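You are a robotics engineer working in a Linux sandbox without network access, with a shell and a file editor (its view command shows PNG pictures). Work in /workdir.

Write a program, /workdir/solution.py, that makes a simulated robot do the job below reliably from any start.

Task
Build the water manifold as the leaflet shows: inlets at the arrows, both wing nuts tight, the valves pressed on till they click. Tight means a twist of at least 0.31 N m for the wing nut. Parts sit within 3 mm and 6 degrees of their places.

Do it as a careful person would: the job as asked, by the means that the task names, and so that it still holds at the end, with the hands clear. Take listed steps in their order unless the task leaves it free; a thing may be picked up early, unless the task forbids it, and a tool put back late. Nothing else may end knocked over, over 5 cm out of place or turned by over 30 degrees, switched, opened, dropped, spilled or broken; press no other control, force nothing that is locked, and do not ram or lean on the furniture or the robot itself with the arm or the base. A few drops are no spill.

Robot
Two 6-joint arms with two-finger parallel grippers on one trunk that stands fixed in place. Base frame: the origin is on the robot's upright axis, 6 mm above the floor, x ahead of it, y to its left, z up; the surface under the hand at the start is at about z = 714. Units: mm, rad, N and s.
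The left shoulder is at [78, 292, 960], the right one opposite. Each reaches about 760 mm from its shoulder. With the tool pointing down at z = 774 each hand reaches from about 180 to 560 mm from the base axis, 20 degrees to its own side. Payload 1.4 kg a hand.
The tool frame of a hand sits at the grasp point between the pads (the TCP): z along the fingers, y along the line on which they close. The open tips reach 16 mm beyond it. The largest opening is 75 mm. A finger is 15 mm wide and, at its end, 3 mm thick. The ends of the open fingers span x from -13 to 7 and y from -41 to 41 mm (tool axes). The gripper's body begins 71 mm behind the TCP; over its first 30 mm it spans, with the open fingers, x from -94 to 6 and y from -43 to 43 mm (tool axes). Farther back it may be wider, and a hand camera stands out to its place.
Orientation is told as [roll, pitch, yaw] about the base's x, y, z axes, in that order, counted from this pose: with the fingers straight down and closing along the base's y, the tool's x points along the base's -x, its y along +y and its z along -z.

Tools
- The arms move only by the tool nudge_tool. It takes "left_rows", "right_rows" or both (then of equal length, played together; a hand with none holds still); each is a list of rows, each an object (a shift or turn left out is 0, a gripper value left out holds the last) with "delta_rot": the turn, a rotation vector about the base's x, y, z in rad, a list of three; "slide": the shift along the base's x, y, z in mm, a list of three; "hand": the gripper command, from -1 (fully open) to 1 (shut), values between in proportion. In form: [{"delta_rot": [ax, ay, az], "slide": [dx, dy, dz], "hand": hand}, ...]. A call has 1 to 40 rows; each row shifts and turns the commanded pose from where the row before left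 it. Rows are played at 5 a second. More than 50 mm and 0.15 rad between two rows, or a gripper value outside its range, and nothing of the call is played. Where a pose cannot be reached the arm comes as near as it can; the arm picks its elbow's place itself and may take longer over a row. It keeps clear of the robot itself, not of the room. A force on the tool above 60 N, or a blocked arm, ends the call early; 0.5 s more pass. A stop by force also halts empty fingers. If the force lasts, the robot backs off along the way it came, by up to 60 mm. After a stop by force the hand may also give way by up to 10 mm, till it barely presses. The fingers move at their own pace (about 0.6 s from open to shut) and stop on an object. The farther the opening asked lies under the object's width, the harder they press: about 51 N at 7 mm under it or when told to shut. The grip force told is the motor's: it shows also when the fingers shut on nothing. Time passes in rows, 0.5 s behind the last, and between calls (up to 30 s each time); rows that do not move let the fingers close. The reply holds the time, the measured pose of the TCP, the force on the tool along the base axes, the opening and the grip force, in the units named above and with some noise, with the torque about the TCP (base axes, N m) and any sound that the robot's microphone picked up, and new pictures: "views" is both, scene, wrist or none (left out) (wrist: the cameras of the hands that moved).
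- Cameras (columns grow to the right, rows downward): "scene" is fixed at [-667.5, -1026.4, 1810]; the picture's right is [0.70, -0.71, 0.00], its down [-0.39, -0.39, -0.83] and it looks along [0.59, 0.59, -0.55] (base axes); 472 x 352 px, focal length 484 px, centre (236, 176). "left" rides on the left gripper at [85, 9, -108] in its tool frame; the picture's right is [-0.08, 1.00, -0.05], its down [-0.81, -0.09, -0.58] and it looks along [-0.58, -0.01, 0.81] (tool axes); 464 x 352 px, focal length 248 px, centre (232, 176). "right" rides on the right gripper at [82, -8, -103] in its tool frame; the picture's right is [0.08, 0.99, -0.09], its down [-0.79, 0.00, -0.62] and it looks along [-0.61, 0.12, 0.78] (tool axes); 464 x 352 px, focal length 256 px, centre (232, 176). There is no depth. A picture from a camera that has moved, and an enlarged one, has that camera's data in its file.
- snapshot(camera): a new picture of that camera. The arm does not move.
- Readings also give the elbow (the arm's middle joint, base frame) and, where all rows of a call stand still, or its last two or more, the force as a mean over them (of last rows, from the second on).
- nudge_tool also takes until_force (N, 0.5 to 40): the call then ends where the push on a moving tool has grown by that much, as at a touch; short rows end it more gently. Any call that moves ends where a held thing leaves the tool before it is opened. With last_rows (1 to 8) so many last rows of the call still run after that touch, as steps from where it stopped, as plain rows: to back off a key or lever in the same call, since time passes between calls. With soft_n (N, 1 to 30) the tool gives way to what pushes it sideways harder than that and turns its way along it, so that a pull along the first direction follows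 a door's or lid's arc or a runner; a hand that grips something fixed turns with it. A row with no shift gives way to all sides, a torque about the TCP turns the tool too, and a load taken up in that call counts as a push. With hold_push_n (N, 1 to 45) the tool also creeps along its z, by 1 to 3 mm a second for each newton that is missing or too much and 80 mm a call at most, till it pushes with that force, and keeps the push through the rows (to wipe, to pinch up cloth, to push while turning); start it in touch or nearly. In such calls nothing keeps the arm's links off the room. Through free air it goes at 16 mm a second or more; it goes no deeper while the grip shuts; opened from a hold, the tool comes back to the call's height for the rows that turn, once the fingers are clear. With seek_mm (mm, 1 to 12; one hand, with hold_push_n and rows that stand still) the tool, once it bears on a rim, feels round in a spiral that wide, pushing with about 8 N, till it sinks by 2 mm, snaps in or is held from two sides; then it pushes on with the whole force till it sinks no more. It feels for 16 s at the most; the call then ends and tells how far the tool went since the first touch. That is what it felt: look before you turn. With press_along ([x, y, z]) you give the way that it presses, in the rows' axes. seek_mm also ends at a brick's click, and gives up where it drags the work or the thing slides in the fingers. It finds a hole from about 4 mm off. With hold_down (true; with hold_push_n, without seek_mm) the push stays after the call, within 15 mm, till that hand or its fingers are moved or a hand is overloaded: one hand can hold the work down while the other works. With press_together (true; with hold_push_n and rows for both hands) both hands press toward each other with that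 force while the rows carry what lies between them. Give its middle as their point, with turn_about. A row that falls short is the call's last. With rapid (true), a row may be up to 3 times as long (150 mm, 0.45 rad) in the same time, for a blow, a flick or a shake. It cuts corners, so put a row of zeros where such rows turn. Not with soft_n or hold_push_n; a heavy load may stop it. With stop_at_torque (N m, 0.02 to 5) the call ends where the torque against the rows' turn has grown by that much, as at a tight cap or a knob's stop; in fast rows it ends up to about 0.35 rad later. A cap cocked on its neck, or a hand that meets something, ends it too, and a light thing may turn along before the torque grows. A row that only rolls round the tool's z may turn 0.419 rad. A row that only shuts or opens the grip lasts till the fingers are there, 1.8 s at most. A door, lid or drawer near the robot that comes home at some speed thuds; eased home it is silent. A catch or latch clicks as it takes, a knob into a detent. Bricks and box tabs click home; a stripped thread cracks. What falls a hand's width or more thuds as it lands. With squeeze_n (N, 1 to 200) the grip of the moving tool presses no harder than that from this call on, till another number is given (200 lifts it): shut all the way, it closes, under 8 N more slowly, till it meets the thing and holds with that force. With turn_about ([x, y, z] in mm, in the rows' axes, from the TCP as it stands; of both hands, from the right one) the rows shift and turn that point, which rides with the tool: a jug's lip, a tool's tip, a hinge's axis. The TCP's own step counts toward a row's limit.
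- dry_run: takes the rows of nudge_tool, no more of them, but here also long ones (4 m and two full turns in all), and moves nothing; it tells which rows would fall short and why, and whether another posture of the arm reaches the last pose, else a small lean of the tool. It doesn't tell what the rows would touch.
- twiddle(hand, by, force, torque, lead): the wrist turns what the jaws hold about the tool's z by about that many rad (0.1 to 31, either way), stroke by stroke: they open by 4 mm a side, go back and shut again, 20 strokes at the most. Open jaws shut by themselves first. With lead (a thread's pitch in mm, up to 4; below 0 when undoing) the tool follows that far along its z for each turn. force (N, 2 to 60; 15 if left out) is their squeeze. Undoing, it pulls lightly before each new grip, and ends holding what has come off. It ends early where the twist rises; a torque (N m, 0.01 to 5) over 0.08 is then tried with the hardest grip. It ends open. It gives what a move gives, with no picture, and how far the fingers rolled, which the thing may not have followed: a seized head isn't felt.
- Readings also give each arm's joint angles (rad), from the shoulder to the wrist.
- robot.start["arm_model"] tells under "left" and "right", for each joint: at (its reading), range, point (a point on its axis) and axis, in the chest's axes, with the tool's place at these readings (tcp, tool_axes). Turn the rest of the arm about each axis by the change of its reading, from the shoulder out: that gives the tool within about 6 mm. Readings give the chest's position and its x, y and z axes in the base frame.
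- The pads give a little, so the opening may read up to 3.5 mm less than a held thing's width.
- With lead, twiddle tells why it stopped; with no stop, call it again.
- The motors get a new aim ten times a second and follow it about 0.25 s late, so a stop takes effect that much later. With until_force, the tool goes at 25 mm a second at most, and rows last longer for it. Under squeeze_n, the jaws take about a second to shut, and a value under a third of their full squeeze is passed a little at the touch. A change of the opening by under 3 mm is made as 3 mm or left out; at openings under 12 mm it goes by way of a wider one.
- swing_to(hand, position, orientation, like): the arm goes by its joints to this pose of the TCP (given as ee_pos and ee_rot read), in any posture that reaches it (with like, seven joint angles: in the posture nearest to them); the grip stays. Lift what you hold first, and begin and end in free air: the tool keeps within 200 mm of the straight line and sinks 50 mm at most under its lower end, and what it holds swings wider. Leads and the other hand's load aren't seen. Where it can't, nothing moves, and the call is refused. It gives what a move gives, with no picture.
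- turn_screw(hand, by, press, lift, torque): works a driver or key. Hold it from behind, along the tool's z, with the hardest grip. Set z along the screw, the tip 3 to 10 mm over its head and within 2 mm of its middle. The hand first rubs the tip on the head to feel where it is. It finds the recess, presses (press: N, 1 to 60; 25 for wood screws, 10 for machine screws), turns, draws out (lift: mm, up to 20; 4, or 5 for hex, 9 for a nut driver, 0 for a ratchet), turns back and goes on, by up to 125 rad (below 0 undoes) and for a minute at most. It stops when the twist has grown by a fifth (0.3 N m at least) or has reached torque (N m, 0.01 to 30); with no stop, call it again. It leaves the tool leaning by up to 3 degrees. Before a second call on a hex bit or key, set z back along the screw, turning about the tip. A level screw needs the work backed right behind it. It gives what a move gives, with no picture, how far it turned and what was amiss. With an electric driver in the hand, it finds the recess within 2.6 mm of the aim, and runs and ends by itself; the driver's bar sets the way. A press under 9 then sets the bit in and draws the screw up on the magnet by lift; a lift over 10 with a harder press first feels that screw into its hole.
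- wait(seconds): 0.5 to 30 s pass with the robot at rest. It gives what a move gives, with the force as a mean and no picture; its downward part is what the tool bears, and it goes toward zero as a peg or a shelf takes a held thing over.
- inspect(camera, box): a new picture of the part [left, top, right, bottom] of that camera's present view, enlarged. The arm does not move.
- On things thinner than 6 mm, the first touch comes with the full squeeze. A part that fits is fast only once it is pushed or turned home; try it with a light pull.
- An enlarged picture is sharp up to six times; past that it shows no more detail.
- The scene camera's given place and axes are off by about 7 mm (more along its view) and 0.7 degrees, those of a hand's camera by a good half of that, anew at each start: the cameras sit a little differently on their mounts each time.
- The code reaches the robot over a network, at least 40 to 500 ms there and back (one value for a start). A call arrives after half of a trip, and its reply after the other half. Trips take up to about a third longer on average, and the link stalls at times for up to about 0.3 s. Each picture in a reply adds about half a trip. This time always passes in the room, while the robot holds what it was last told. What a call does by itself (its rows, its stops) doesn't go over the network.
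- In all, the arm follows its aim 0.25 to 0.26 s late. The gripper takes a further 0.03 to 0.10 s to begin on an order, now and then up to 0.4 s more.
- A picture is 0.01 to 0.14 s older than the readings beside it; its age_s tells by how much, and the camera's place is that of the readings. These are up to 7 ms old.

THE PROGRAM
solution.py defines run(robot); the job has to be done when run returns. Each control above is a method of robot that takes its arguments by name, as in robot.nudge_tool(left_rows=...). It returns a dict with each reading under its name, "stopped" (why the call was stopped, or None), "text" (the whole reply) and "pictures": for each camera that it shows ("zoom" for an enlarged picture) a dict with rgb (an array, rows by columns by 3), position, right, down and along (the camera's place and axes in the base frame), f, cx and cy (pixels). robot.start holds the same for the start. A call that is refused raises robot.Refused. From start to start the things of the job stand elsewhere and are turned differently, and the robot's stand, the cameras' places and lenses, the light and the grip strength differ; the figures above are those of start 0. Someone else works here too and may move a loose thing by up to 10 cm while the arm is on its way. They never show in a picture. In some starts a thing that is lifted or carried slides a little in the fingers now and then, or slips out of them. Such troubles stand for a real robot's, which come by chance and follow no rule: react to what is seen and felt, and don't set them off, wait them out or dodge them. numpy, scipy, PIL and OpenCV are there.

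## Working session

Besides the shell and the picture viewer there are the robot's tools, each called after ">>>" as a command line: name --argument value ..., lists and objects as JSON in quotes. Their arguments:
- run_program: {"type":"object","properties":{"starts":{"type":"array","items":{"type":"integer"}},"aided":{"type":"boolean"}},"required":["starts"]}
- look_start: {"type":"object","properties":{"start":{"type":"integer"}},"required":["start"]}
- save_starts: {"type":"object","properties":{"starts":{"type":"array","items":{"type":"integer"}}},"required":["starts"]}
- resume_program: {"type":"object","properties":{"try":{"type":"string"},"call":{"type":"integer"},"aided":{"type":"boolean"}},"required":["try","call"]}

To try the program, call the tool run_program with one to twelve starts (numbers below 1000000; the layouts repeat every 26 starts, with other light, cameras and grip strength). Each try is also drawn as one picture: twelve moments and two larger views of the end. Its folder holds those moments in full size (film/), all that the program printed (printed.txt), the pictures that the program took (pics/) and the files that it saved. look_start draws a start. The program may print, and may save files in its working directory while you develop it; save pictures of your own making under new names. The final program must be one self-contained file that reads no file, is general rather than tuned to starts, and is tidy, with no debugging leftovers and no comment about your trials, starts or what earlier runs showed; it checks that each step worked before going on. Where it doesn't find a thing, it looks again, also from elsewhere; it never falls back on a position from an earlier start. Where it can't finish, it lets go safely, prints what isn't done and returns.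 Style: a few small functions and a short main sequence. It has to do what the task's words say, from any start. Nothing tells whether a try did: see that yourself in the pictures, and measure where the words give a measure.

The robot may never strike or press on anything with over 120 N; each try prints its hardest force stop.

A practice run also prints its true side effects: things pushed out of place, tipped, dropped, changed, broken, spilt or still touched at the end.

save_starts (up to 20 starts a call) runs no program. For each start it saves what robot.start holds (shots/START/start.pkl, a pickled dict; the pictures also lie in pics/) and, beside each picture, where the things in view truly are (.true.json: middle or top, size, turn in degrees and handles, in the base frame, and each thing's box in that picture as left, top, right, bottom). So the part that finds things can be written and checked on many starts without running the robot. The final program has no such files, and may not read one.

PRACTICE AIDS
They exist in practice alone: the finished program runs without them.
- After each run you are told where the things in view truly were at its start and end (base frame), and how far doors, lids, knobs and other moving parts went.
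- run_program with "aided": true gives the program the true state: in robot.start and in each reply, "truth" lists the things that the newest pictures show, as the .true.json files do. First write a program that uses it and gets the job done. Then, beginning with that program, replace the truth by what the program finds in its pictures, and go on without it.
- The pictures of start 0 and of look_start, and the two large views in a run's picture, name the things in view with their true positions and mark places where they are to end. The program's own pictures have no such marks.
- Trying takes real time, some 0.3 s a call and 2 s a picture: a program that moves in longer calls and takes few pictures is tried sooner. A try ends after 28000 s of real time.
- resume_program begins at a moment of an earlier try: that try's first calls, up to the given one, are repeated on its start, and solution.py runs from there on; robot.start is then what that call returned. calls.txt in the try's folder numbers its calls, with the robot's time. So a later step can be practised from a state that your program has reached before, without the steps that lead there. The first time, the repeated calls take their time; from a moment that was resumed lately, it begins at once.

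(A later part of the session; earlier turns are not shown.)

```bash
cd /workdir && wc -l src/*.py && cat src/a_geom.py src/b_kit.py
```

```text
  130 src/a_geom.py
  193 src/b_kit.py
  132 src/c_fit.py
  204 src/d_arm.py
  146 src/e_see.py
  143 src/f_plan.py
  143 src/g_job.py
  397 src/h_move.py
   10 src/x_cal.py
   58 src/x_dbg.py
   17 src/x_dither.py
   17 src/x_dry.py
   30 src/x_full.py
   34 src/x_pics.py
   19 src/x_pulse.py
    7 src/x_res.py
   31 src/x_survey.py
   17 src/x_t1.py
   12 src/x_t2.py
   13 src/x_t3.py
 1753 total
import contextlib
import functools
import itertools

import cv2
import numpy as np
from scipy.spatial import ConvexHull
from scipy.spatial.transform import Rotation

X, Y, Z = np.eye(3)
rad = np.radians


class Trouble(Exception):
    """The job can't be carried on."""


class Slipped(Exception):
    """The part has left the fingers."""


# ---------------------------------------------------------------- poses (4 x 4 matrices, mm)

def unit(v):
    return v / np.maximum(np.linalg.norm(v, axis=-1, keepdims=True), 1e-12)


def heading(v):
    return np.degrees(np.arctan2(v[1], v[0]))


def pose(position=(0, 0, 0), turn=(0, 0, 0)):
    """A pose from a position and a rotation (vector or matrix)."""
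    T, turn = np.eye(4), np.asarray(turn, float)
    T[:3, :3] = turn if turn.ndim == 2 else cv2.Rodrigues(turn)[0]
    T[:3, 3] = position
    return T


def spin(axis, degrees):
    return pose(turn=axis * rad(degrees))


def inv(T):
    return pose(-T[:3, 3] @ T[:3, :3], T[:3, :3].T)


def carry(T, points):
    return np.asarray(points, float) @ T[:3, :3].T + T[:3, 3]


def moved(T, step):
    """T shifted by step[:3] and turned about its own origin by step[3:], in the outer axes."""
    return pose(T[:3, 3] + step[:3], pose(turn=step[3:])[:3, :3] @ T[:3, :3])


def between(A, B):
    """The step that moves A to B."""
    return np.r_[B[:3, 3] - A[:3, 3], Rotation.from_matrix(B[:3, :3] @ A[:3, :3].T).as_rotvec()]


def gap(A, B):
    """Distance (mm) and angle (degrees) between two poses."""
    step = between(A, B)
    return np.linalg.norm(step[:3]), np.degrees(np.linalg.norm(step[3:]))


# ---------------------------------------------------------------- shapes made of convex solids

def box(x, y, z):
    return np.array(list(itertools.product(x, y, z)), float)


def lathe(profile, x=0, y=0, sides=24):
    """Corners of an upright round solid; profile lists (radius, z)."""
    a = (np.arange(sides) + 0.5) * 2 * np.pi / sides
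    return np.vstack([np.c_[x + r * np.cos(a), y + r * np.sin(a), np.full(sides, z)] for r, z in profile])


def both(value):
    return -value, value


class Shape:
    """Convex solids, each a (material, corners) pair, with points strung along their edges."""

    def __init__(self, solids, spacing):
        self.solids, self.corners, samples = [], [corners for _, corners in solids], []
        for material, corners in solids:
            hull = ConvexHull(corners)
            planes = hull.equations[np.unique(hull.equations.round(4) + 0.0, axis=0, return_index=True)[1]]
            middle = (corners.min(0) + corners.max(0)) / 2
            self.solids.append((material, planes, middle, np.linalg.norm(corners - middle, axis=1).max()))
            for face, k in itertools.product(range(len(hull.simplices)), range(3)):
                other = hull.neighbors[face, k]
                n1, n2 = hull.equations[face, :3], hull.equations[other, :3]
                if other > face and n1 @ n2 < 0.9999:
                    a, b = corners[np.delete(hull.simplices[face], k)]
                    count = int(np.linalg.norm(b - a) / spacing) + 1
                    samples += [np.r_[a + (b - a) * (i + 0.5) / count, unit(b - a), n1, n2] for i in range(count)]
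        self.points, self.tangents, self.face1, self.face2 = np.split(np.array(samples), 4, axis=1)

    def hit(self, T, eye, rays):
        """Distance and material of the first solid on each unit ray from eye; steel may mirror what lies under it."""
        eye, rays = carry(inv(T), eye), rays @ T[:3, :3]
        depth, found = np.full(len(rays), np.inf), np.zeros(len(rays), int)
        for material, planes, middle, radius in self.solids:
            offset = middle - eye
            near = np.flatnonzero(offset @ offset - (rays @ offset) ** 2 < radius ** 2)
            slope = rays[near] @ planes[:, :3].T + 1e-12
            t = -(planes[:, :3] @ eye + planes[:, 3]) / slope
            entry = np.where(slope < 0, t, 0)
            enter, leave = entry.max(1), np.where(slope > 0, t, np.inf).min(1)
            first = (enter < leave) & (enter < depth[near])
            near = near[first]
            depth[near], found[near] = enter[first], material
            if material == STEEL:
                normals = planes[entry[first].argmax(1), :3]
                mirrored = rays[near] - 2 * np.vecdot(rays[near], normals)[:, None] * normals
                found[near[mirrored @ T[2, :3] < 0]] = MIRROR
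        return depth, found

    def clearance(self, T, points):
        """Distance of each point from the shape, below zero inside; underrated beyond edges."""
        points = carry(inv(T), points)
        out = np.full(len(points), 30.0)
        for _, planes, middle, radius in self.solids:
            near = np.flatnonzero(((points - middle) ** 2).sum(1) < (radius + 30) ** 2)
            out[near] = np.minimum(out[near], (points[near] @ planes[:, :3].T + planes[:, 3]).max(1))
        return out
# ---------------------------------------------------------------- the kit
# The job's frame has its origin under the middle of the backboard, x towards the HOT label, y towards the arrows.

WOOD, WHITE, BLACK, STEEL, RED, BLUE, BRASS, COPPER, VAGUE, FINGER, GREY, BORE, MIRROR, FAR_METAL = range(14)
TONE_AXES = np.array([(1 / 3, 1 / 3, 1 / 3), (1.5, -1.5, 0), (-0.75, -0.75, 1.5)])    # light, red, blue
TONES = np.array([(0, 0, 0), (0.6, -0.3, 0.6), (-0.8, -0.3, 0.6), (0, -0.3, 0.6), (-0.4, 1.2, 0.1), (-0.3, -0.9, 1.5),
                  (-0.1, 0, -0.6), (0, 0.4, -0.2), (0, 0, 0), (-0.6, -0.3, 0.6), (0.1, -0.3, 0.6), (-0.9, -0.3, 0.6),
                  (np.nan,) * 3, (np.nan,) * 3])
TABLE, BAR_SEAT, STRAP_SEAT, NUT_SEAT, VALVE_SEAT, THREAD_START, STUD_TOP = -15.0, 22.8, 48.8, 58.8, 58.5, 65.0, 69.8
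BAR_X, BRACKET_Y, STUB_Y, TABLE_EDGE = {RED: 42.0, BLUE: -42.0}, 95.2, 45.0, -200.0
DOWN = np.diag([-1.0, 1, -1])
WING_SPAN, WING_WIDTH, HUB, BAR_WIDTH = 36, 10, 14.8, 30
WING_HEIGHT = {90: 7.4, 119: 4.7}    # how high the wing tips are when a nut lies tipped over by so many degrees
SQUEEZE = 12    # N; a harder grip would shoot a nut that is held by its wing tips out of the fingers
PLAY = 8    # how much wider than a part the jaws open round it


def along_x(corners):
    return corners[:, [2, 0, 1]]


def beam(x, half_width, z, chamfer):
    low, high = z
    return np.vstack([box(x, both(half_width), (low + chamfer, high - chamfer)), box(x, both(half_width - chamfer), z)])


def backboard():
    solids = [(WOOD, box(both(130), both(360), (-0.1, 0))), (VAGUE, box(both(89.6), both(149.4), (0, 15))),
              (WHITE, box(both(89.8), both(149.6), (15, 16)))]
    for s, colour in ((-1, BLUE), (1, RED)):
        x, y = BAR_X[colour], s * BRACKET_Y
        span = (y - 12, y + 12)
        solids += [(colour, box((s * 70, s * 86.1), both(75.2), (15, 16.05))),
                   (colour, np.vstack([box((x,), (127,), (15, 16.05)), box((x - 11.2, x + 11.2), (147.2,), (15, 16.05))])),
                   (BLACK, box(both(68), span, (16, 26.8))),
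                   (BLACK, np.vstack([box(both(30.5), span, (16, 45)), box(both(27.5), (y - 9, y + 9), (48,))])),
                   (GREY, lathe([(3.05, 47), (3.05, STUD_TOP - 0.6), (2.45, STUD_TOP)], 0, y, 16))]
        for u in both(1):
            solids += [(GREY, lathe([(4.1, 15), (4.1, 16.3)], u * 78.1, s * 138.1, 8)),
                       (BLACK, box((u * 53.9, u * 68), span, (16, 47.6)))]
            solids += [(BLACK, box((u * 57.1, u * 68), (y + k * 8.55, y + k * 12), (46.6, 56.6))) for k in both(1)]
    return Shape(solids, 4)


def bar(colour):
    solids = [(colour, beam(both(18.1), 15.05, (-0.05, 30.05), 1.8)),
              (BRASS, along_x(lathe([(10.5, -112.2), (10.5, -118.5)], 0, 15, 6))),
              (colour, along_x(lathe([(13, 112.2), (13, 118)], 0, 15))),
              (BRASS, along_x(lathe([(10.5, 118), (10.5, 135)], 0, 15)))]
    for s in both(1):
        body = np.vstack([beam((s * 18.1, s * 80.2), 15, (0, 30), 1.8), box((s * 82,), both(13.2), (1.8, 28.2))])
        solids += [(BRASS, body), (BRASS, beam((s * 82, s * 112.2), 11, (4, 26), 1.4)),
                   (BRASS, lathe([(12, 30), (12, 32)], s * STUB_Y)),
                   (COPPER, lathe([(6.1, 32), (6.1, 45.4), (4.5, 47)], s * STUB_Y)),
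                   (BORE, lathe([(3.7, 46), (3.7, 47.05)], s * STUB_Y))]
    return Shape(solids, 2.5)


def strap():
    return Shape([(STEEL, box(both(68), both(7.95), (0, 10))), (WOOD, lathe([(3.75, 9), (3.75, 10.05)]))], 2)


def wing_nut():
    wing = [(5.7, 9), (10.7, 18.7), (15.7, 18.8), (17.9, 12), (14.8, 4.9), (6, 1)]
    return Shape([(STEEL, lathe([(7.35, 0.1), (7.35, 8.85)])), (MIRROR, lathe([(3.5, 0), (3.5, 9)]))]
                 + [(STEEL, np.array([(s * r, y, z) for r, z in wing for y in both(1.85)])) for s in both(1)], 1)


def valve(colour):
    handle = np.vstack([beam((17.3, 20.8), 4.3, (17.4, 42.7), 1), box((16.3, 21.8), both(3.3), (18.4, 41.7))])
    return Shape([(BRASS, lathe([(10.35, 0), (10.8, 0.45), (10.8, 40)])), (BORE, lathe([(6.2, -0.05), (6.2, 1)])),
                  (colour, lathe([(11.9, 40), (11.9, 53), (10.9, 54)])), (BORE, lathe([(6.4, 53), (6.4, 54.05)])),
                  (BRASS, along_x(lathe([(3.75, 5), (3.75, 16.3)], 0, 28, 12))), (colour, handle)], 1.5)


def gripper(opening, material=VAGUE, margin=1.5):
    """The fingers and the body behind them in the tool's frame, grown by a margin."""
    solids = [(VAGUE, box((-96, 10), both(75), (-43, -100)))]
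    for s in both(1):
        tip, middle, root = (box((x - margin, 5.6 + margin), (s * (opening / 2 + 0.3 - margin), s * (opening / 2 + y + margin)), (z,))
                             for x, y, z in ((-5.6, 2.7, 16 + margin), (-27, 7.8, -12), (-60, 22, -45)))
        solids += [(material, np.vstack([tip, middle])), (material, np.vstack([middle, root]))]
    return Shape(solids, 2 if material == FINGER else 50)


def fixtures():
    """The job board with its cleats, guides, rails and pegs."""
    solids = [box(both(130), both(360), (TABLE, 0))]
    for s, u in itertools.product(both(1), both(1)):
        solids += [box((u * 40, u * 102), (s * 100, s * 162), (0, 10)), box((u * 55, u * 80), (s * 184, s * 226), (0, 10)),
                   box((42 + u * 38, 48 + u * 38), (s * 244, s * 280), (0, 8)), lathe([(5, 0), (5, 10)], 70 + u * 35, s * 320, 8),
                   lathe([(2.5, 0), (2.5, 10)], -35, s * 320, 8)]
    return Shape([(WOOD, corners) for corners in solids], 100)


def leaflet():
    """The sheet on its stand, in strips, from the middle of its lower edge."""
    return Shape([(WHITE, carry(spin(Y, -60), box((s, s + 11), both(210), (-0.5, 0)))) for s in range(0, 297, 11)], 12)


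def leaning(yaw, lean):
    """The tool's turn when it points down, leans forward by lean and faces yaw (degrees)."""
    return spin(Z, yaw) @ spin(Y, -lean) @ pose(turn=DOWN)


def pinches(width, places, yaws, leans, depths):
    """Grasps across a width, as (tool pose, width, cost); the fingertips go a depth past the place."""
    return [(pose(place) @ leaning(yaw, lean) @ pose((depth / 3 - 0.5, 0, depth - 16)), width, 0.5 * i + 0.4 * k)
            for i, place in enumerate(places) for yaw in yaws for lean in leans for k, depth in enumerate(depths)]


def end_pinches(width, middle, rolls, depth):
    """Grasps of a lying part by its two ends."""
    return [(pose(middle * Z) @ spin(Z, roll) @ spin(X, -90) @ tool, width, 2)
            for roll in rolls for tool, _, _ in pinches(width, [(0, 0, 0)], (0, 180), (0,), (depth,))]


def wing_pinches():
    """Grasps of a lying wing nut by both wing tips or else across one wing, with the fingertips down on the table."""
    grasps = []
    for side, yaw, lean, pitch in itertools.product((0, 180), (90, 270), range(-35, 41, 5), WING_HEIGHT):
        touch = np.interp(lean, (-35, -20, 0, 20, 40), (-6, -4, 0, 2.5, 4.5))
        low = max((x - touch) * np.sin(rad(lean)) for x in both(5.6))
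        tool = pose((0, 0, low + 0.2 - WING_HEIGHT[pitch])) @ leaning(yaw, lean) @ pose((-touch, 0, -16))
        lying, cost = pose(12 * Z) @ spin(Z, side) @ spin(X, -pitch), max(lean - 10, 0) / 25 + (pitch > 90)
        grasps.append((lying @ tool, WING_SPAN, cost))
        if lean in (0, 15, 30):
            grasps += [(lying @ pose((s * 13.2, -3, 0)) @ spin(Z, s * 25) @ tool, WING_WIDTH, cost + 2) for s in both(1)]
    return grasps


class Part:
    """A loose part: the colour and point by which it is spotted, and how it may lie, be held and be put down.

    share is how much of its outline must show for the part to count as found; rests lists stances, each with a tilt
    from which the part falls into it; slant is how far the hand may well lean while it fits the part.
    """

    def __init__(self, name, shape, weight, colour, mark, share, stances, grasps, rests=((0, 0),), slant=25):
        self.name, self.shape, self.weight, self.colour, self.mark = name, shape, weight, colour, np.array(mark, float)
        self.stances = [pose((0, 0, -carry(S, shape.points - mark)[:, 2].min())) @ S @ pose(-self.mark) for S in stances]
        low, high = shape.points.min(0), shape.points.max(0)
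        self.middle, self.size = (low + high) / 2, np.linalg.norm(high - low)
        free = [g for g in grasps if shape.clearance(inv(g[0]), hand_points(g[1] + PLAY)).min() > 1.5]
        self.grasps, self.widths, self.costs = map(np.array, zip(*free))
        self.share, self.rests, self.slant = share, rests, slant
        self.T, self.fitted, self.astray = None, False, False


@functools.cache
def hand_points(opening):
    """Points all over the fingers, the gripper's body, the wrist and the camera, in the tool's frame."""
    points = [box(np.linspace(-97, 9, 6), np.linspace(-54, 54, 6), (-67,)), box((-97, -44, 9), (-54, 0, 54), (-100,)),
              box((62, 92, 122), (-32, 0, 32), (-90, -150)), box((-84, -4), both(38), (-150, -205))]
    for z in (16, 11, 5, -3, -12, -22, -33, -45, -60):
        back, thick, margin = (np.interp(-z, (-16, 12, 45, 60), v) for v in ((-5.6, -27, -60, -85), (2.7, 7.8, 22, 22), (0, 1, 3, 3)))
        across = (opening / 2, opening / 2 + thick + margin)
        points += [box(np.linspace(back - margin, 5.6 + margin, 3 + int(-back / 20)), np.multiply(across, s), (z,)) for s in both(1)]
    return np.vstack(points)


def kit():
    """The ten parts, in the leaflet's order."""
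    upright, any_lean, some_lean = np.eye(4), range(-130, 131, 10), range(-35, 51, 5)
    names, parts = {RED: "red", BLUE: "blue"}, []
    for colour in (RED, BLUE):
        parts.append(Part(names[colour] + " bar", bar(colour), 4, colour, (0, 0, 20), 0.62, [upright, spin(X, 90), spin(X, -90)],
                          pinches(BAR_WIDTH, [(x, 0, 15) for x in (0, 15, -15)], (0, 180), some_lean, (10, 5))
                          + end_pinches(BAR_WIDTH, 15, [side + lean for side in (0, 180) for lean in range(-40, 41, 10)], 2),
                          ((0, 0), (0, 0), (0, 35), (0, -35))))
    for _ in range(2):
        parts.append(Part("strap", strap(), 0.8, STEEL, (0, 0, 5), 0.8, [upright, spin(X, 90)],
                          pinches(16, [(x, 0, 5) for x in (0, 15, -15, 30, -30)], (0, 180), some_lean, (3.5, 2, 0.5))))
    for _ in range(2):
        lying = [spin(X, 90) @ spin(Z, roll) for roll in (0, 18, -18)]
        parts.append(Part("wing nut", wing_nut(), 0.2, STEEL, (0, 0, 9), 0.55, [upright, *lying, spin(X, 119)],
                          pinches(HUB, [(0, 0, 5)], (0, 180), range(-20, 36, 5), (3, 1.5)) + wing_pinches(),
                          ((0, 15), (0, -15), (0, 30), (0, -30), (0, 22), (0, -22), (1, 0), (2, 0), (3, 0)), 18))
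    for colour in (RED, RED, BLUE, BLUE):
        lying = [spin(Y, -tilt) @ spin(Z, side * roll) for tilt, roll in ((88, 107), (88, 55), (65, 107), (115, 107))
                 for side in both(1)]
        parts.append(Part(names[colour] + " valve", valve(colour), 1.3, colour, (0, 0, 45), 0.7,
                          [upright, *lying, spin(Y, -88), spin(Y, 180)],
                          pinches(23.8, [(0, 0, 46), (0, 0, 51)], range(0, 360, 15), any_lean, (6,))
                          + pinches(21.6, [(0, 0, 30), (0, 0, 8)], range(0, 360, 15), (-130, -110, -90, -70, 70, 90, 110, 130), (6, 3))
                          + end_pinches(54, 27, range(0, 360, 10), 7),
                          [(stance, 0) for stance in (0, 0, 0, 0, 0, 1, 2, 3, 4, 9)]))
    return parts


BOARD, FIXTURES = (backboard(), np.eye(4)), (fixtures(), np.eye(4))
```

```bash
cd /workdir && cat src/c_fit.py src/d_arm.py
```

```text
# ---------------------------------------------------------------- fitting shapes to pictures

class View:
    """A picture with its camera's pose and its colour gradients."""

    def __init__(self, picture, camera):
        self.rgb, self.camera = picture["rgb"], camera
        self.f, self.centre = picture["f"], np.array([picture["cx"], picture["cy"]]) - 0.5
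        self.size = np.array(self.rgb.shape[1::-1])
        smooth = cv2.GaussianBlur(self.rgb.astype(np.float32) + 25, (0, 0), 0.8)
        self.tones = cv2.transform(np.log(smooth), TONE_AXES)
        smooth = smooth ** 2
        around = cv2.blur(cv2.blur(smooth, (21, 21)), (21, 21)) * 2
        self.slopes = [cv2.transform(cv2.Sobel(smooth, -1, dx, 1 - dx, scale=1 / 8) / around, TONE_AXES)
                       for dx in (1, 0)]

    def shrunk(self, scale, point):
        """The same view with no more than scale pixels to a mm at the point."""
        k = min(1.0, scale * carry(inv(self.camera), point)[2] / self.f)
        (cx, cy), rgb = (self.centre + 0.5) * k, cv2.resize(self.rgb, None, fx=k, fy=k, interpolation=cv2.INTER_AREA)
        return View({"rgb": rgb, "f": self.f * k, "cx": cx, "cy": cy}, self.camera)

    def project(self, points):
        local = carry(inv(self.camera), points)
        return self.centre + self.f * local[..., :2] / np.maximum(local[..., 2:], 1)

    def rays(self, pixels):
        flat = (np.asarray(pixels, float) - self.centre) / self.f
        return unit(np.concatenate([flat, np.ones_like(flat[..., :1])], -1)) @ self.camera[:3, :3].T

    def shows(self, pixels, margin=3):
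        return ((pixels > margin) & (pixels < self.size - 1 - margin)).all(-1)

    def edge_strength(self, pixels, normals, change):
        """Contrast across the normals (n, 2) at the pixels (n, k, 2), where it suits the expected change of tone."""
        gx, gy = (sample(slope, pixels) for slope in self.slopes)
        nx, ny = normals[:, None, :1], normals[:, None, 1:]
        across, along = gx * nx + gy * ny, gy * nx - gx * ny
        size = np.sqrt(np.vecdot(across, across)) + 1e-6
        suits = np.nan_to_num(np.vecdot(across, change[:, None]) / size, nan=1)
        return np.maximum(size - 0.7 * np.sqrt(np.vecdot(along, along)), 0) * np.clip((suits + 0.1) / 0.6, 0, 1)


def sample(image, pixels):
    return cv2.remap(image, pixels.astype(np.float32), None, cv2.INTER_LINEAR)


def first_hit(scene, eye, rays):
    depths, materials = zip(*[shape.hit(T, eye, rays) for shape, T in scene])
    return np.min(depths, 0), np.choose(np.argmin(depths, 0), materials)


def outline(view, shape, T, others=()):
    """Edge points of the shape that the view shows with different materials on their two sides."""
    eye, scene = view.camera[:3, 3], [(shape, T), *others]
    sight = carry(inv(T), eye) - shape.points
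    front1, front2 = (shape.face1 * sight).sum(1) > 0, (shape.face2 * sight).sum(1) > 0
    crease = front1 & front2 & ((shape.face1 * shape.face2).sum(1) < 0.8)
    index = np.flatnonzero((front1 != front2) | crease)
    index = index[view.shows(view.project(carry(T, shape.points[index])))]
    points = carry(T, shape.points[index])
    pixels, distance = view.project(points), np.linalg.norm(points - eye, axis=1)
    along = view.project(points + 0.1 * shape.tangents[index] @ T[:3, :3].T) - pixels
    normals = unit(along[:, ::-1] * [1, -1])
    depth, material = first_hit(scene, eye, view.rays(np.vstack([pixels + k * normals for k in (-1.2, 0, 1.2)])))
    depth, material = depth.reshape(3, -1), material.reshape(3, -1)
    shiny = np.isin(material, (STEEL, MIRROR)) | (material == BRASS).all(0)
    material[shiny & (depth > distance + 4)] = FAR_METAL
    keep = (material[0] != material[2]) & (depth[1] > distance - 0.6) & (depth.min(0) > distance - 12)
    keep &= (material != VAGUE).all(0) & (np.linalg.norm(along, axis=1) > 0.02 * view.f / distance)
    return index[keep], pixels[keep], normals[keep], unit(TONES[material[2, keep]] - TONES[material[0, keep]])


def nearest_edges(view, pixels, normals, change, reach):
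    """Offset along each normal to the most likely edge, and how far that edge can be trusted."""
    steps = np.arange(-np.ceil(reach) - 1, np.ceil(reach) + 2)
    strength = view.edge_strength(pixels[:, None] + steps[:, None] * normals[:, None], normals, change)
    inner = strength[:, 1:-1]
    peaks = np.where((inner >= strength[:, :-2]) & (inner >= strength[:, 2:]), inner, 0)
    rows, best = np.arange(len(pixels)), np.argmax(np.sqrt(peaks) * np.exp(-0.5 * (steps[1:-1] / reach) ** 2), 1)
    a, b, c = (strength[rows, best + k] for k in range(3))
    offset = steps[best + 1] + np.clip(0.5 * (a - c) / np.minimum(a - 2 * b + c, -1e-6), -0.5, 0.5)
    return offset, np.clip((peaks[rows, best] - 0.012) / 0.05, 0, 1)


def fit(views, shape, T, others=(), spread=(10, 0.1), reaches=(8, 5, 3, 2), known=None):
    """Refine the pose T so that the shape's outline lies on the edges in the views.

    Returns the pose, the share of the outline that met an edge, and the pose's information matrix.
    """
    start = T
    known = np.diag(np.repeat(np.array(spread, float) ** -2, 3)) if known is None else known
    for reach in reaches:
        found = []
        for view in views:
            index, pixels, normals, change = outline(view, shape, T, others)
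            if len(index):
                offset, trust = nearest_edges(view, pixels, normals, change, reach)
                found.append((view, shape.points[index], normals, (pixels * normals).sum(1) + offset, trust))
        if not found:
            return T, 0.0, known
        trust = np.concatenate([f[4] for f in found])
        for scale in (reach, reach / 2, reach / 3, reach / 3):
            error, jacobian = map(np.concatenate, zip(*[edge_errors(T, *f[:4]) for f in found]))
            weight = 0.2 * trust / (1 + (error / scale) ** 2) ** 2
            information = jacobian.T * weight @ jacobian + known
            T = moved(T, np.linalg.solve(information, jacobian.T * weight @ error + known @ between(T, start)))
    return T, float(np.mean(np.sqrt(trust) * (np.abs(error) < 1.2))), information


def edge_errors(T, view, points, normals, seen):
    """Pixel errors across the edges, and how a step of the pose T changes them."""
    points = carry(T, points)
    local = carry(inv(view.camera), points)
    flat = (local[:, :2] / local[:, 2:] * normals).sum(1)
    slope = np.c_[normals, -flat] * view.f / local[:, 2:] @ view.camera[:3, :3].T
    return seen - view.f * flat - normals @ view.centre, np.c_[slope, np.cross(points - T[:3, 3], slope)]


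def slide(view, shape, T, reach, others=(), step=1):
    """Shift T across the view by up to reach pixels to where its outline meets most edges."""
    index, pixels, normals, change = outline(view, shape, T, others)
    if len(index) < 10:
        return T, 0.0
    every = len(index) // 300 + 1
    shifts = np.mgrid[-reach:reach + 1:step, -reach:reach + 1:step].reshape(2, -1).T
    strength = view.edge_strength(pixels[::every, None] + shifts, normals[::every], change[::every])
    score = np.sqrt(np.minimum(strength, 0.1) / 0.1).mean(0)
    depth = carry(inv(view.camera), carry(T, shape.points[index]))[:, 2].mean()
    return pose(view.camera[:3, :2] @ shifts[score.argmax()] * depth / view.f) @ T, float(score.max())


# ---------------------------------------------------------------- the arms

SIDES = {"left": 1, "right": -1}
WRIST = np.array([-44.0, 0, -166])
UPPER_ARM, FOREARM, CRANK, WRIST_LINK = 264.0, 252.2, 0.2405, 74.5
LOWEST = np.array([-2.0, -1.2, 0.50, -1.46, -1.40, -1.98])
HIGHEST = np.array([2.0, 1.9, 2.90, 1.48, 1.40, 1.98])
FRICTION = np.array([[12, 27, 17, 15, 14, 15], [10, 23, 13, 12, 15, 14]]) / 1000    # rad of lag, going down and up
STIFFNESS = np.array([80, 80, 80, 10, 10, 10]) * 1000    # N mm / rad
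BACKLASH = np.array([0.0034, 0.0015, 0.0004, 0.0011, 0.0022, 0.0017])


def joints_at(T):
    """The six joint angles that put the TCP at T (one pose or a stack of them, seen from the shoulder)."""
    x, z = T[..., :3, 0], T[..., :3, 2]
    wrist = T[..., :3, 3] + T[..., :3, :3] @ WRIST
    ahead = unit(wrist * [1, 1, 0])
    across = np.cross(Z, ahead)
    link = np.arctan2(np.vecdot(z, ahead), z[..., 2]) % (2 * np.pi)
    out, up = np.vecdot(wrist, ahead) - 20 - WRIST_LINK * np.sin(link), wrist[..., 2] - WRIST_LINK * np.cos(link)
    bend = np.arccos(np.clip((out ** 2 + up ** 2 - UPPER_ARM ** 2 - FOREARM ** 2) / (2 * UPPER_ARM * FOREARM), -1, 1))
    shoulder = np.arctan2(out, up) - np.arctan2(FOREARM * np.sin(bend), UPPER_ARM + FOREARM * np.cos(bend))
    pivot = unit(np.cross(across, z))
    return np.stack([np.arctan2(ahead[..., 1], ahead[..., 0]), shoulder, bend + CRANK, link - shoulder - bend - CRANK,
                     np.arcsin(np.clip(np.vecdot(z, across), -1, 1)),
                     np.arctan2(np.vecdot(x, np.cross(z, pivot)), np.vecdot(x, pivot))], -1)


def tool_at(q):
    """The pose of the TCP at the joint angles q, seen from the shoulder."""
    ahead, across = np.array([[np.cos(q[0]), np.sin(q[0]), 0], [-np.sin(q[0]), np.cos(q[0]), 0]])
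    upper, fore, link = (np.sin(a) * ahead + np.cos(a) * Z for a in (q[1], q[1] + q[2] - CRANK, q[1:4].sum()))
    z, pivot = np.cos(q[4]) * link + np.sin(q[4]) * across, np.cross(across, link)
    x = np.cos(q[5]) * pivot + np.sin(q[5]) * np.cross(z, pivot)
    axes = np.c_[x, np.cross(z, x), z]
    return pose(20 * ahead + UPPER_ARM * upper + FOREARM * fore + WRIST_LINK * link - axes @ WRIST, axes)


def compliance(q, tip):
    """How far the joints' commands must lead for each N and N mm with which the point tip of the tool is to bear."""
    return np.array([between(tool_at(q) @ tip, tool_at(q + step) @ tip) for step in np.eye(6) / 1e5]).T * 1e5 / STIFFNESS


def sag(q):
    """What the arm's weight bends into its joints, unseen by the motors."""
    lean = np.cos(q[4]) * np.sin(q[1:4].sum())
    return 0.004 * np.array([0, np.sin(q[1]), np.sin(q[1] + q[2] - CRANK), lean + np.tanh(20 * lean) / 2, 0, 0])


def arc(start, goal, lift=0.0):
    """A path between two sets of joint angles, on which the shoulder rises by lift (rad)."""
    count = int(max(np.abs((goal - start) / [0.07, 0.07, 0.09, 0.12, 0.12, 0.12]).max(), 1) + lift / 0.025) + 1
    share = np.arange(1, count + 1)[:, None] / count
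    return start + (goal - start) * (3 - 2 * share) * share ** 2 - lift * np.sin(np.pi * share) * np.eye(6)[1]


class Arm:
    """One arm with its camera. Its poses are in the job's frame, corrected by every sight of the backboard."""

    def __init__(self, robot, side):
        self.robot, self.side, self.origin = robot, side, np.array([60, 300 * SIDES[side], 960])
        self.shoulder, self.errors, self.slack, self.motors = pose(self.origin), np.zeros(15), 0, None
        self.doubt = np.diag(np.repeat([50, 0.012, 0.1, 0.015, 0.05, 0.006], [3, 2, 1, 3, 3, 3]) ** 2)
        self.friction, self.lead, self.load, self.shunned, self.news = FRICTION.copy(), FRICTION, 0, [], ""
        self.read(robot.start)
        self.aim = self.reading
        picture = robot.start["pictures"][side]
        axes = Rotation.from_matrix(np.c_[picture["right"], picture["down"], picture["along"]]).as_matrix()
        self.lens = View(picture, np.eye(4))
        self.mount = inv(self.reading) @ pose(picture["position"] - self.origin, axes)

    def read(self, reply):
        self.reply, self.opening = reply, reply[self.side + "_opening"]
        self.force, self.torque = (np.array(reply[self.side + key]) for key in ("_contact_force", "_ft_torque"))
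        turn = Rotation.from_euler("xyz", reply[self.side + "_ee_rot"]).as_matrix()
        self.reading = pose(reply[self.side + "_ee_pos"] - self.origin, turn @ DOWN)
        motors = joints_at(self.reading)
        step = motors - (motors if self.motors is None else self.motors)
        self.motors, self.slack = motors, np.clip(self.slack - step, -BACKLASH, BACKLASH)
        drift = (np.abs(step).max() + 0.05) * (5e-7 + 0.0025 * self.errors[6:12] @ self.errors[6:12])
        self.doubt[6:12, 6:12] += np.diag(drift * np.repeat([1, 4], 3))

    def joints_with(self, errors):
        return self.motors + errors[6:12] + sag(self.motors) + self.slack

    def camera_with(self, errors):
        tool = moved(self.shoulder, errors[:6]) @ tool_at(self.joints_with(errors))
        return tool @ pose(turn=errors[12:]) @ self.mount

    base = property(lambda self: moved(self.shoulder, self.errors[:6]))
    q = property(lambda self: self.joints_with(self.errors))
    tool = property(lambda self: self.base @ tool_at(self.q))
    camera = property(lambda self: self.camera_with(self.errors))

    def joints(self, T):
        return joints_at(inv(self.base) @ T)

    def leeway(self, tools):
        """How far (rad) the joints stay from their ends, and the hand from the robot's body, at each tool pose."""
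        tools = inv(self.base) @ tools
        q, camera, body = joints_at(tools) - self.errors[6:12], tools @ (103, 0, -126, 1), tools @ (-44, 0, -85, 1)
        room = [np.hypot(np.maximum(p[:, 0] - 69, 0), p[:, 2] + 140) - r for p, r in ((camera, 60), (body, 115))]
        room += [np.hypot(camera[:, 0], camera[:, 1]) - 100, 200 * (1.15 + SIDES[self.side] * q[:, 0])]
        return np.c_[q - LOWEST, HIGHEST - q, np.transpose(room) / 200].min(1)

    def learn(self, seen, information):
        """Kalman update of the arm's errors, from the pose at which the backboard was seen instead of the origin."""
        camera, before, noise = inv(seen) @ self.camera, self.errors, np.linalg.inv(information)
        noise += np.diag(np.repeat([0.1, 0.001], 3) ** 2)
        for _ in range(3):
            back = inv(self.camera)
            J = np.array([between(np.eye(4), self.camera_with(self.errors + step) @ back) for step in np.eye(15) / 1e5]).T * 1e5
            gain = self.doubt @ J.T @ np.linalg.inv(J @ self.doubt @ J.T + noise)
            self.errors = before + gain @ (between(np.eye(4), camera @ back) + J @ (self.errors - before))
        self.doubt = self.doubt - gain @ J @ self.doubt

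    def play(self, aims, hand=None, **options):
        """Send the commanded pose through aims. Tells whether all rows were played."""
        rows = []
        for aim in aims:
            step = between(self.aim, aim)
            count = int(max(np.linalg.norm(step[:3]) / 48, np.linalg.norm(step[3:]) / 0.145)) + 1
            rows += [{"slide": (step[:3] / count).tolist(), "delta_rot": (step[3:] / count).tolist()}] * count
            self.aim = aim
        if hand is not None:
            rows[0] = dict(rows[0], hand=hand)
        for first in range(0, len(rows), 40):
            self.read(self.robot.nudge_tool(**{self.side + "_rows": rows[first:first + 40]}, **options))
            self.news = self.reply["text"]
            if self.reply["stopped"] or "out of reach" in self.news:
                self.relax()
                if "left the tool" in self.news:
                    raise Slipped
                return False
        return True

    def relax(self):
        """Command the very pose that the motors have reached."""
        position, orientation, like = (self.reply[self.side + key] for key in ("_ee_pos", "_ee_rot", "_joint angles"))
        self.aim = self.reading
        with contextlib.suppress(self.robot.Refused):
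            self.read(self.robot.swing_to(hand=self.side, position=position, orientation=orientation, like=like))

    def drive(self, path, learn=True, **options):
        """Follow a path of joint angles to a gentle stop, each joint commanded ahead by what it needs to get moving."""
        before, aims, way = self.q, [], np.zeros(6)
        passed, (last, end) = before, [before, *path][-2:]
        for q in [*path[:-1], *(last + share * (end - last) for share in (0.6, 0.87, 1, 1))]:
            going = np.abs(q - passed) > 0.0008
            way, passed = np.where(going, np.sign(q - passed), way), np.where(going, q, passed)
            own = (way > 0) * 1, range(6)
            lift = self.load * compliance(q, np.eye(4))[2] if self.load else 0
            aims.append(tool_at(q + way * self.lead[own] + lift - self.errors[6:12] - sag(q)))
        done = self.play(aims, **options)
        if done and learn:
            lag, went, usual = self.lead[own] + way * (end - self.q), way * (self.q - before) > 0.001, self.friction[own]
            self.friction[own] += 0.15 * went * (np.clip(lag, 0.6 * FRICTION[own], 1.5 * FRICTION[own]) - usual)
            self.lead = np.where(way == 0, self.lead, 0.9 * self.friction)
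            self.lead[own] = np.clip(lag + 0.07 * usual * np.abs(way) * ~went, np.where(went, 0.7, 0.9) * usual, 1.5 * usual)
        return done

    def line(self, goal, pace=30, **options):
        """Go straight to a pose, pace mm a row."""
        start = self.tool
        step = between(start, goal)
        count = int(max(np.linalg.norm(step[:3]) / pace, np.linalg.norm(step[3:]) / (0.004 * pace))) + 1
        return self.drive(self.joints(np.array([moved(start, step * (i + 1) / count) for i in range(count)])), **options)

    def move(self, goal):
        return self.drive(arc(self.q, goal))

    def descend(self, goal, within):
        """Come down to within so many mm of a pose; where the joints stick or slip too much, rise and try again."""
        for attempt in range(4):
            if attempt == 2:
                self.relax()
            if attempt:
                self.line(raised(goal, 12), 6)
            self.line(goal, 4)
            if gap(self.tool, goal)[0] < within + 0.3 * attempt:
                return True
        return False

    def bear(self, T, point, loads):
        """With the tool at the pose T, bear on a point with one load after another (N and N mm)."""
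        q, turn = self.joints(T), np.kron(np.eye(2), self.base[:3, :3])
        return self.drive(q + loads @ turn @ compliance(q, inv(T) @ pose(point)), learn=False)

    def set_jaws(self, opening, **options):
        if abs(opening - self.opening) > 2:
            self.load = 0
            self.play([self.aim], hand=float(np.clip(1 - opening / 37.5, -1, 1)), **options)

    def picture(self, point=None, span=None):
        """The camera's view; with a point, the part of it that shows span mm around that point, enlarged."""
        if point is None:
            return View(self.robot.snapshot(camera=self.side)["pictures"][self.side], self.camera)
        point, size = carry(inv(self.camera), point), self.lens.size
        part = size * np.clip(span * self.lens.f / max(point[2], 1) / size[1], 1 / 6, 1)
        corner = np.clip(self.lens.project(point) - part / 2, 0, size - part)
        reply = self.robot.inspect(camera=self.side, box=[*map(float, corner), *map(float, corner + part)])
        return View(reply["pictures"]["zoom"], self.camera)
```

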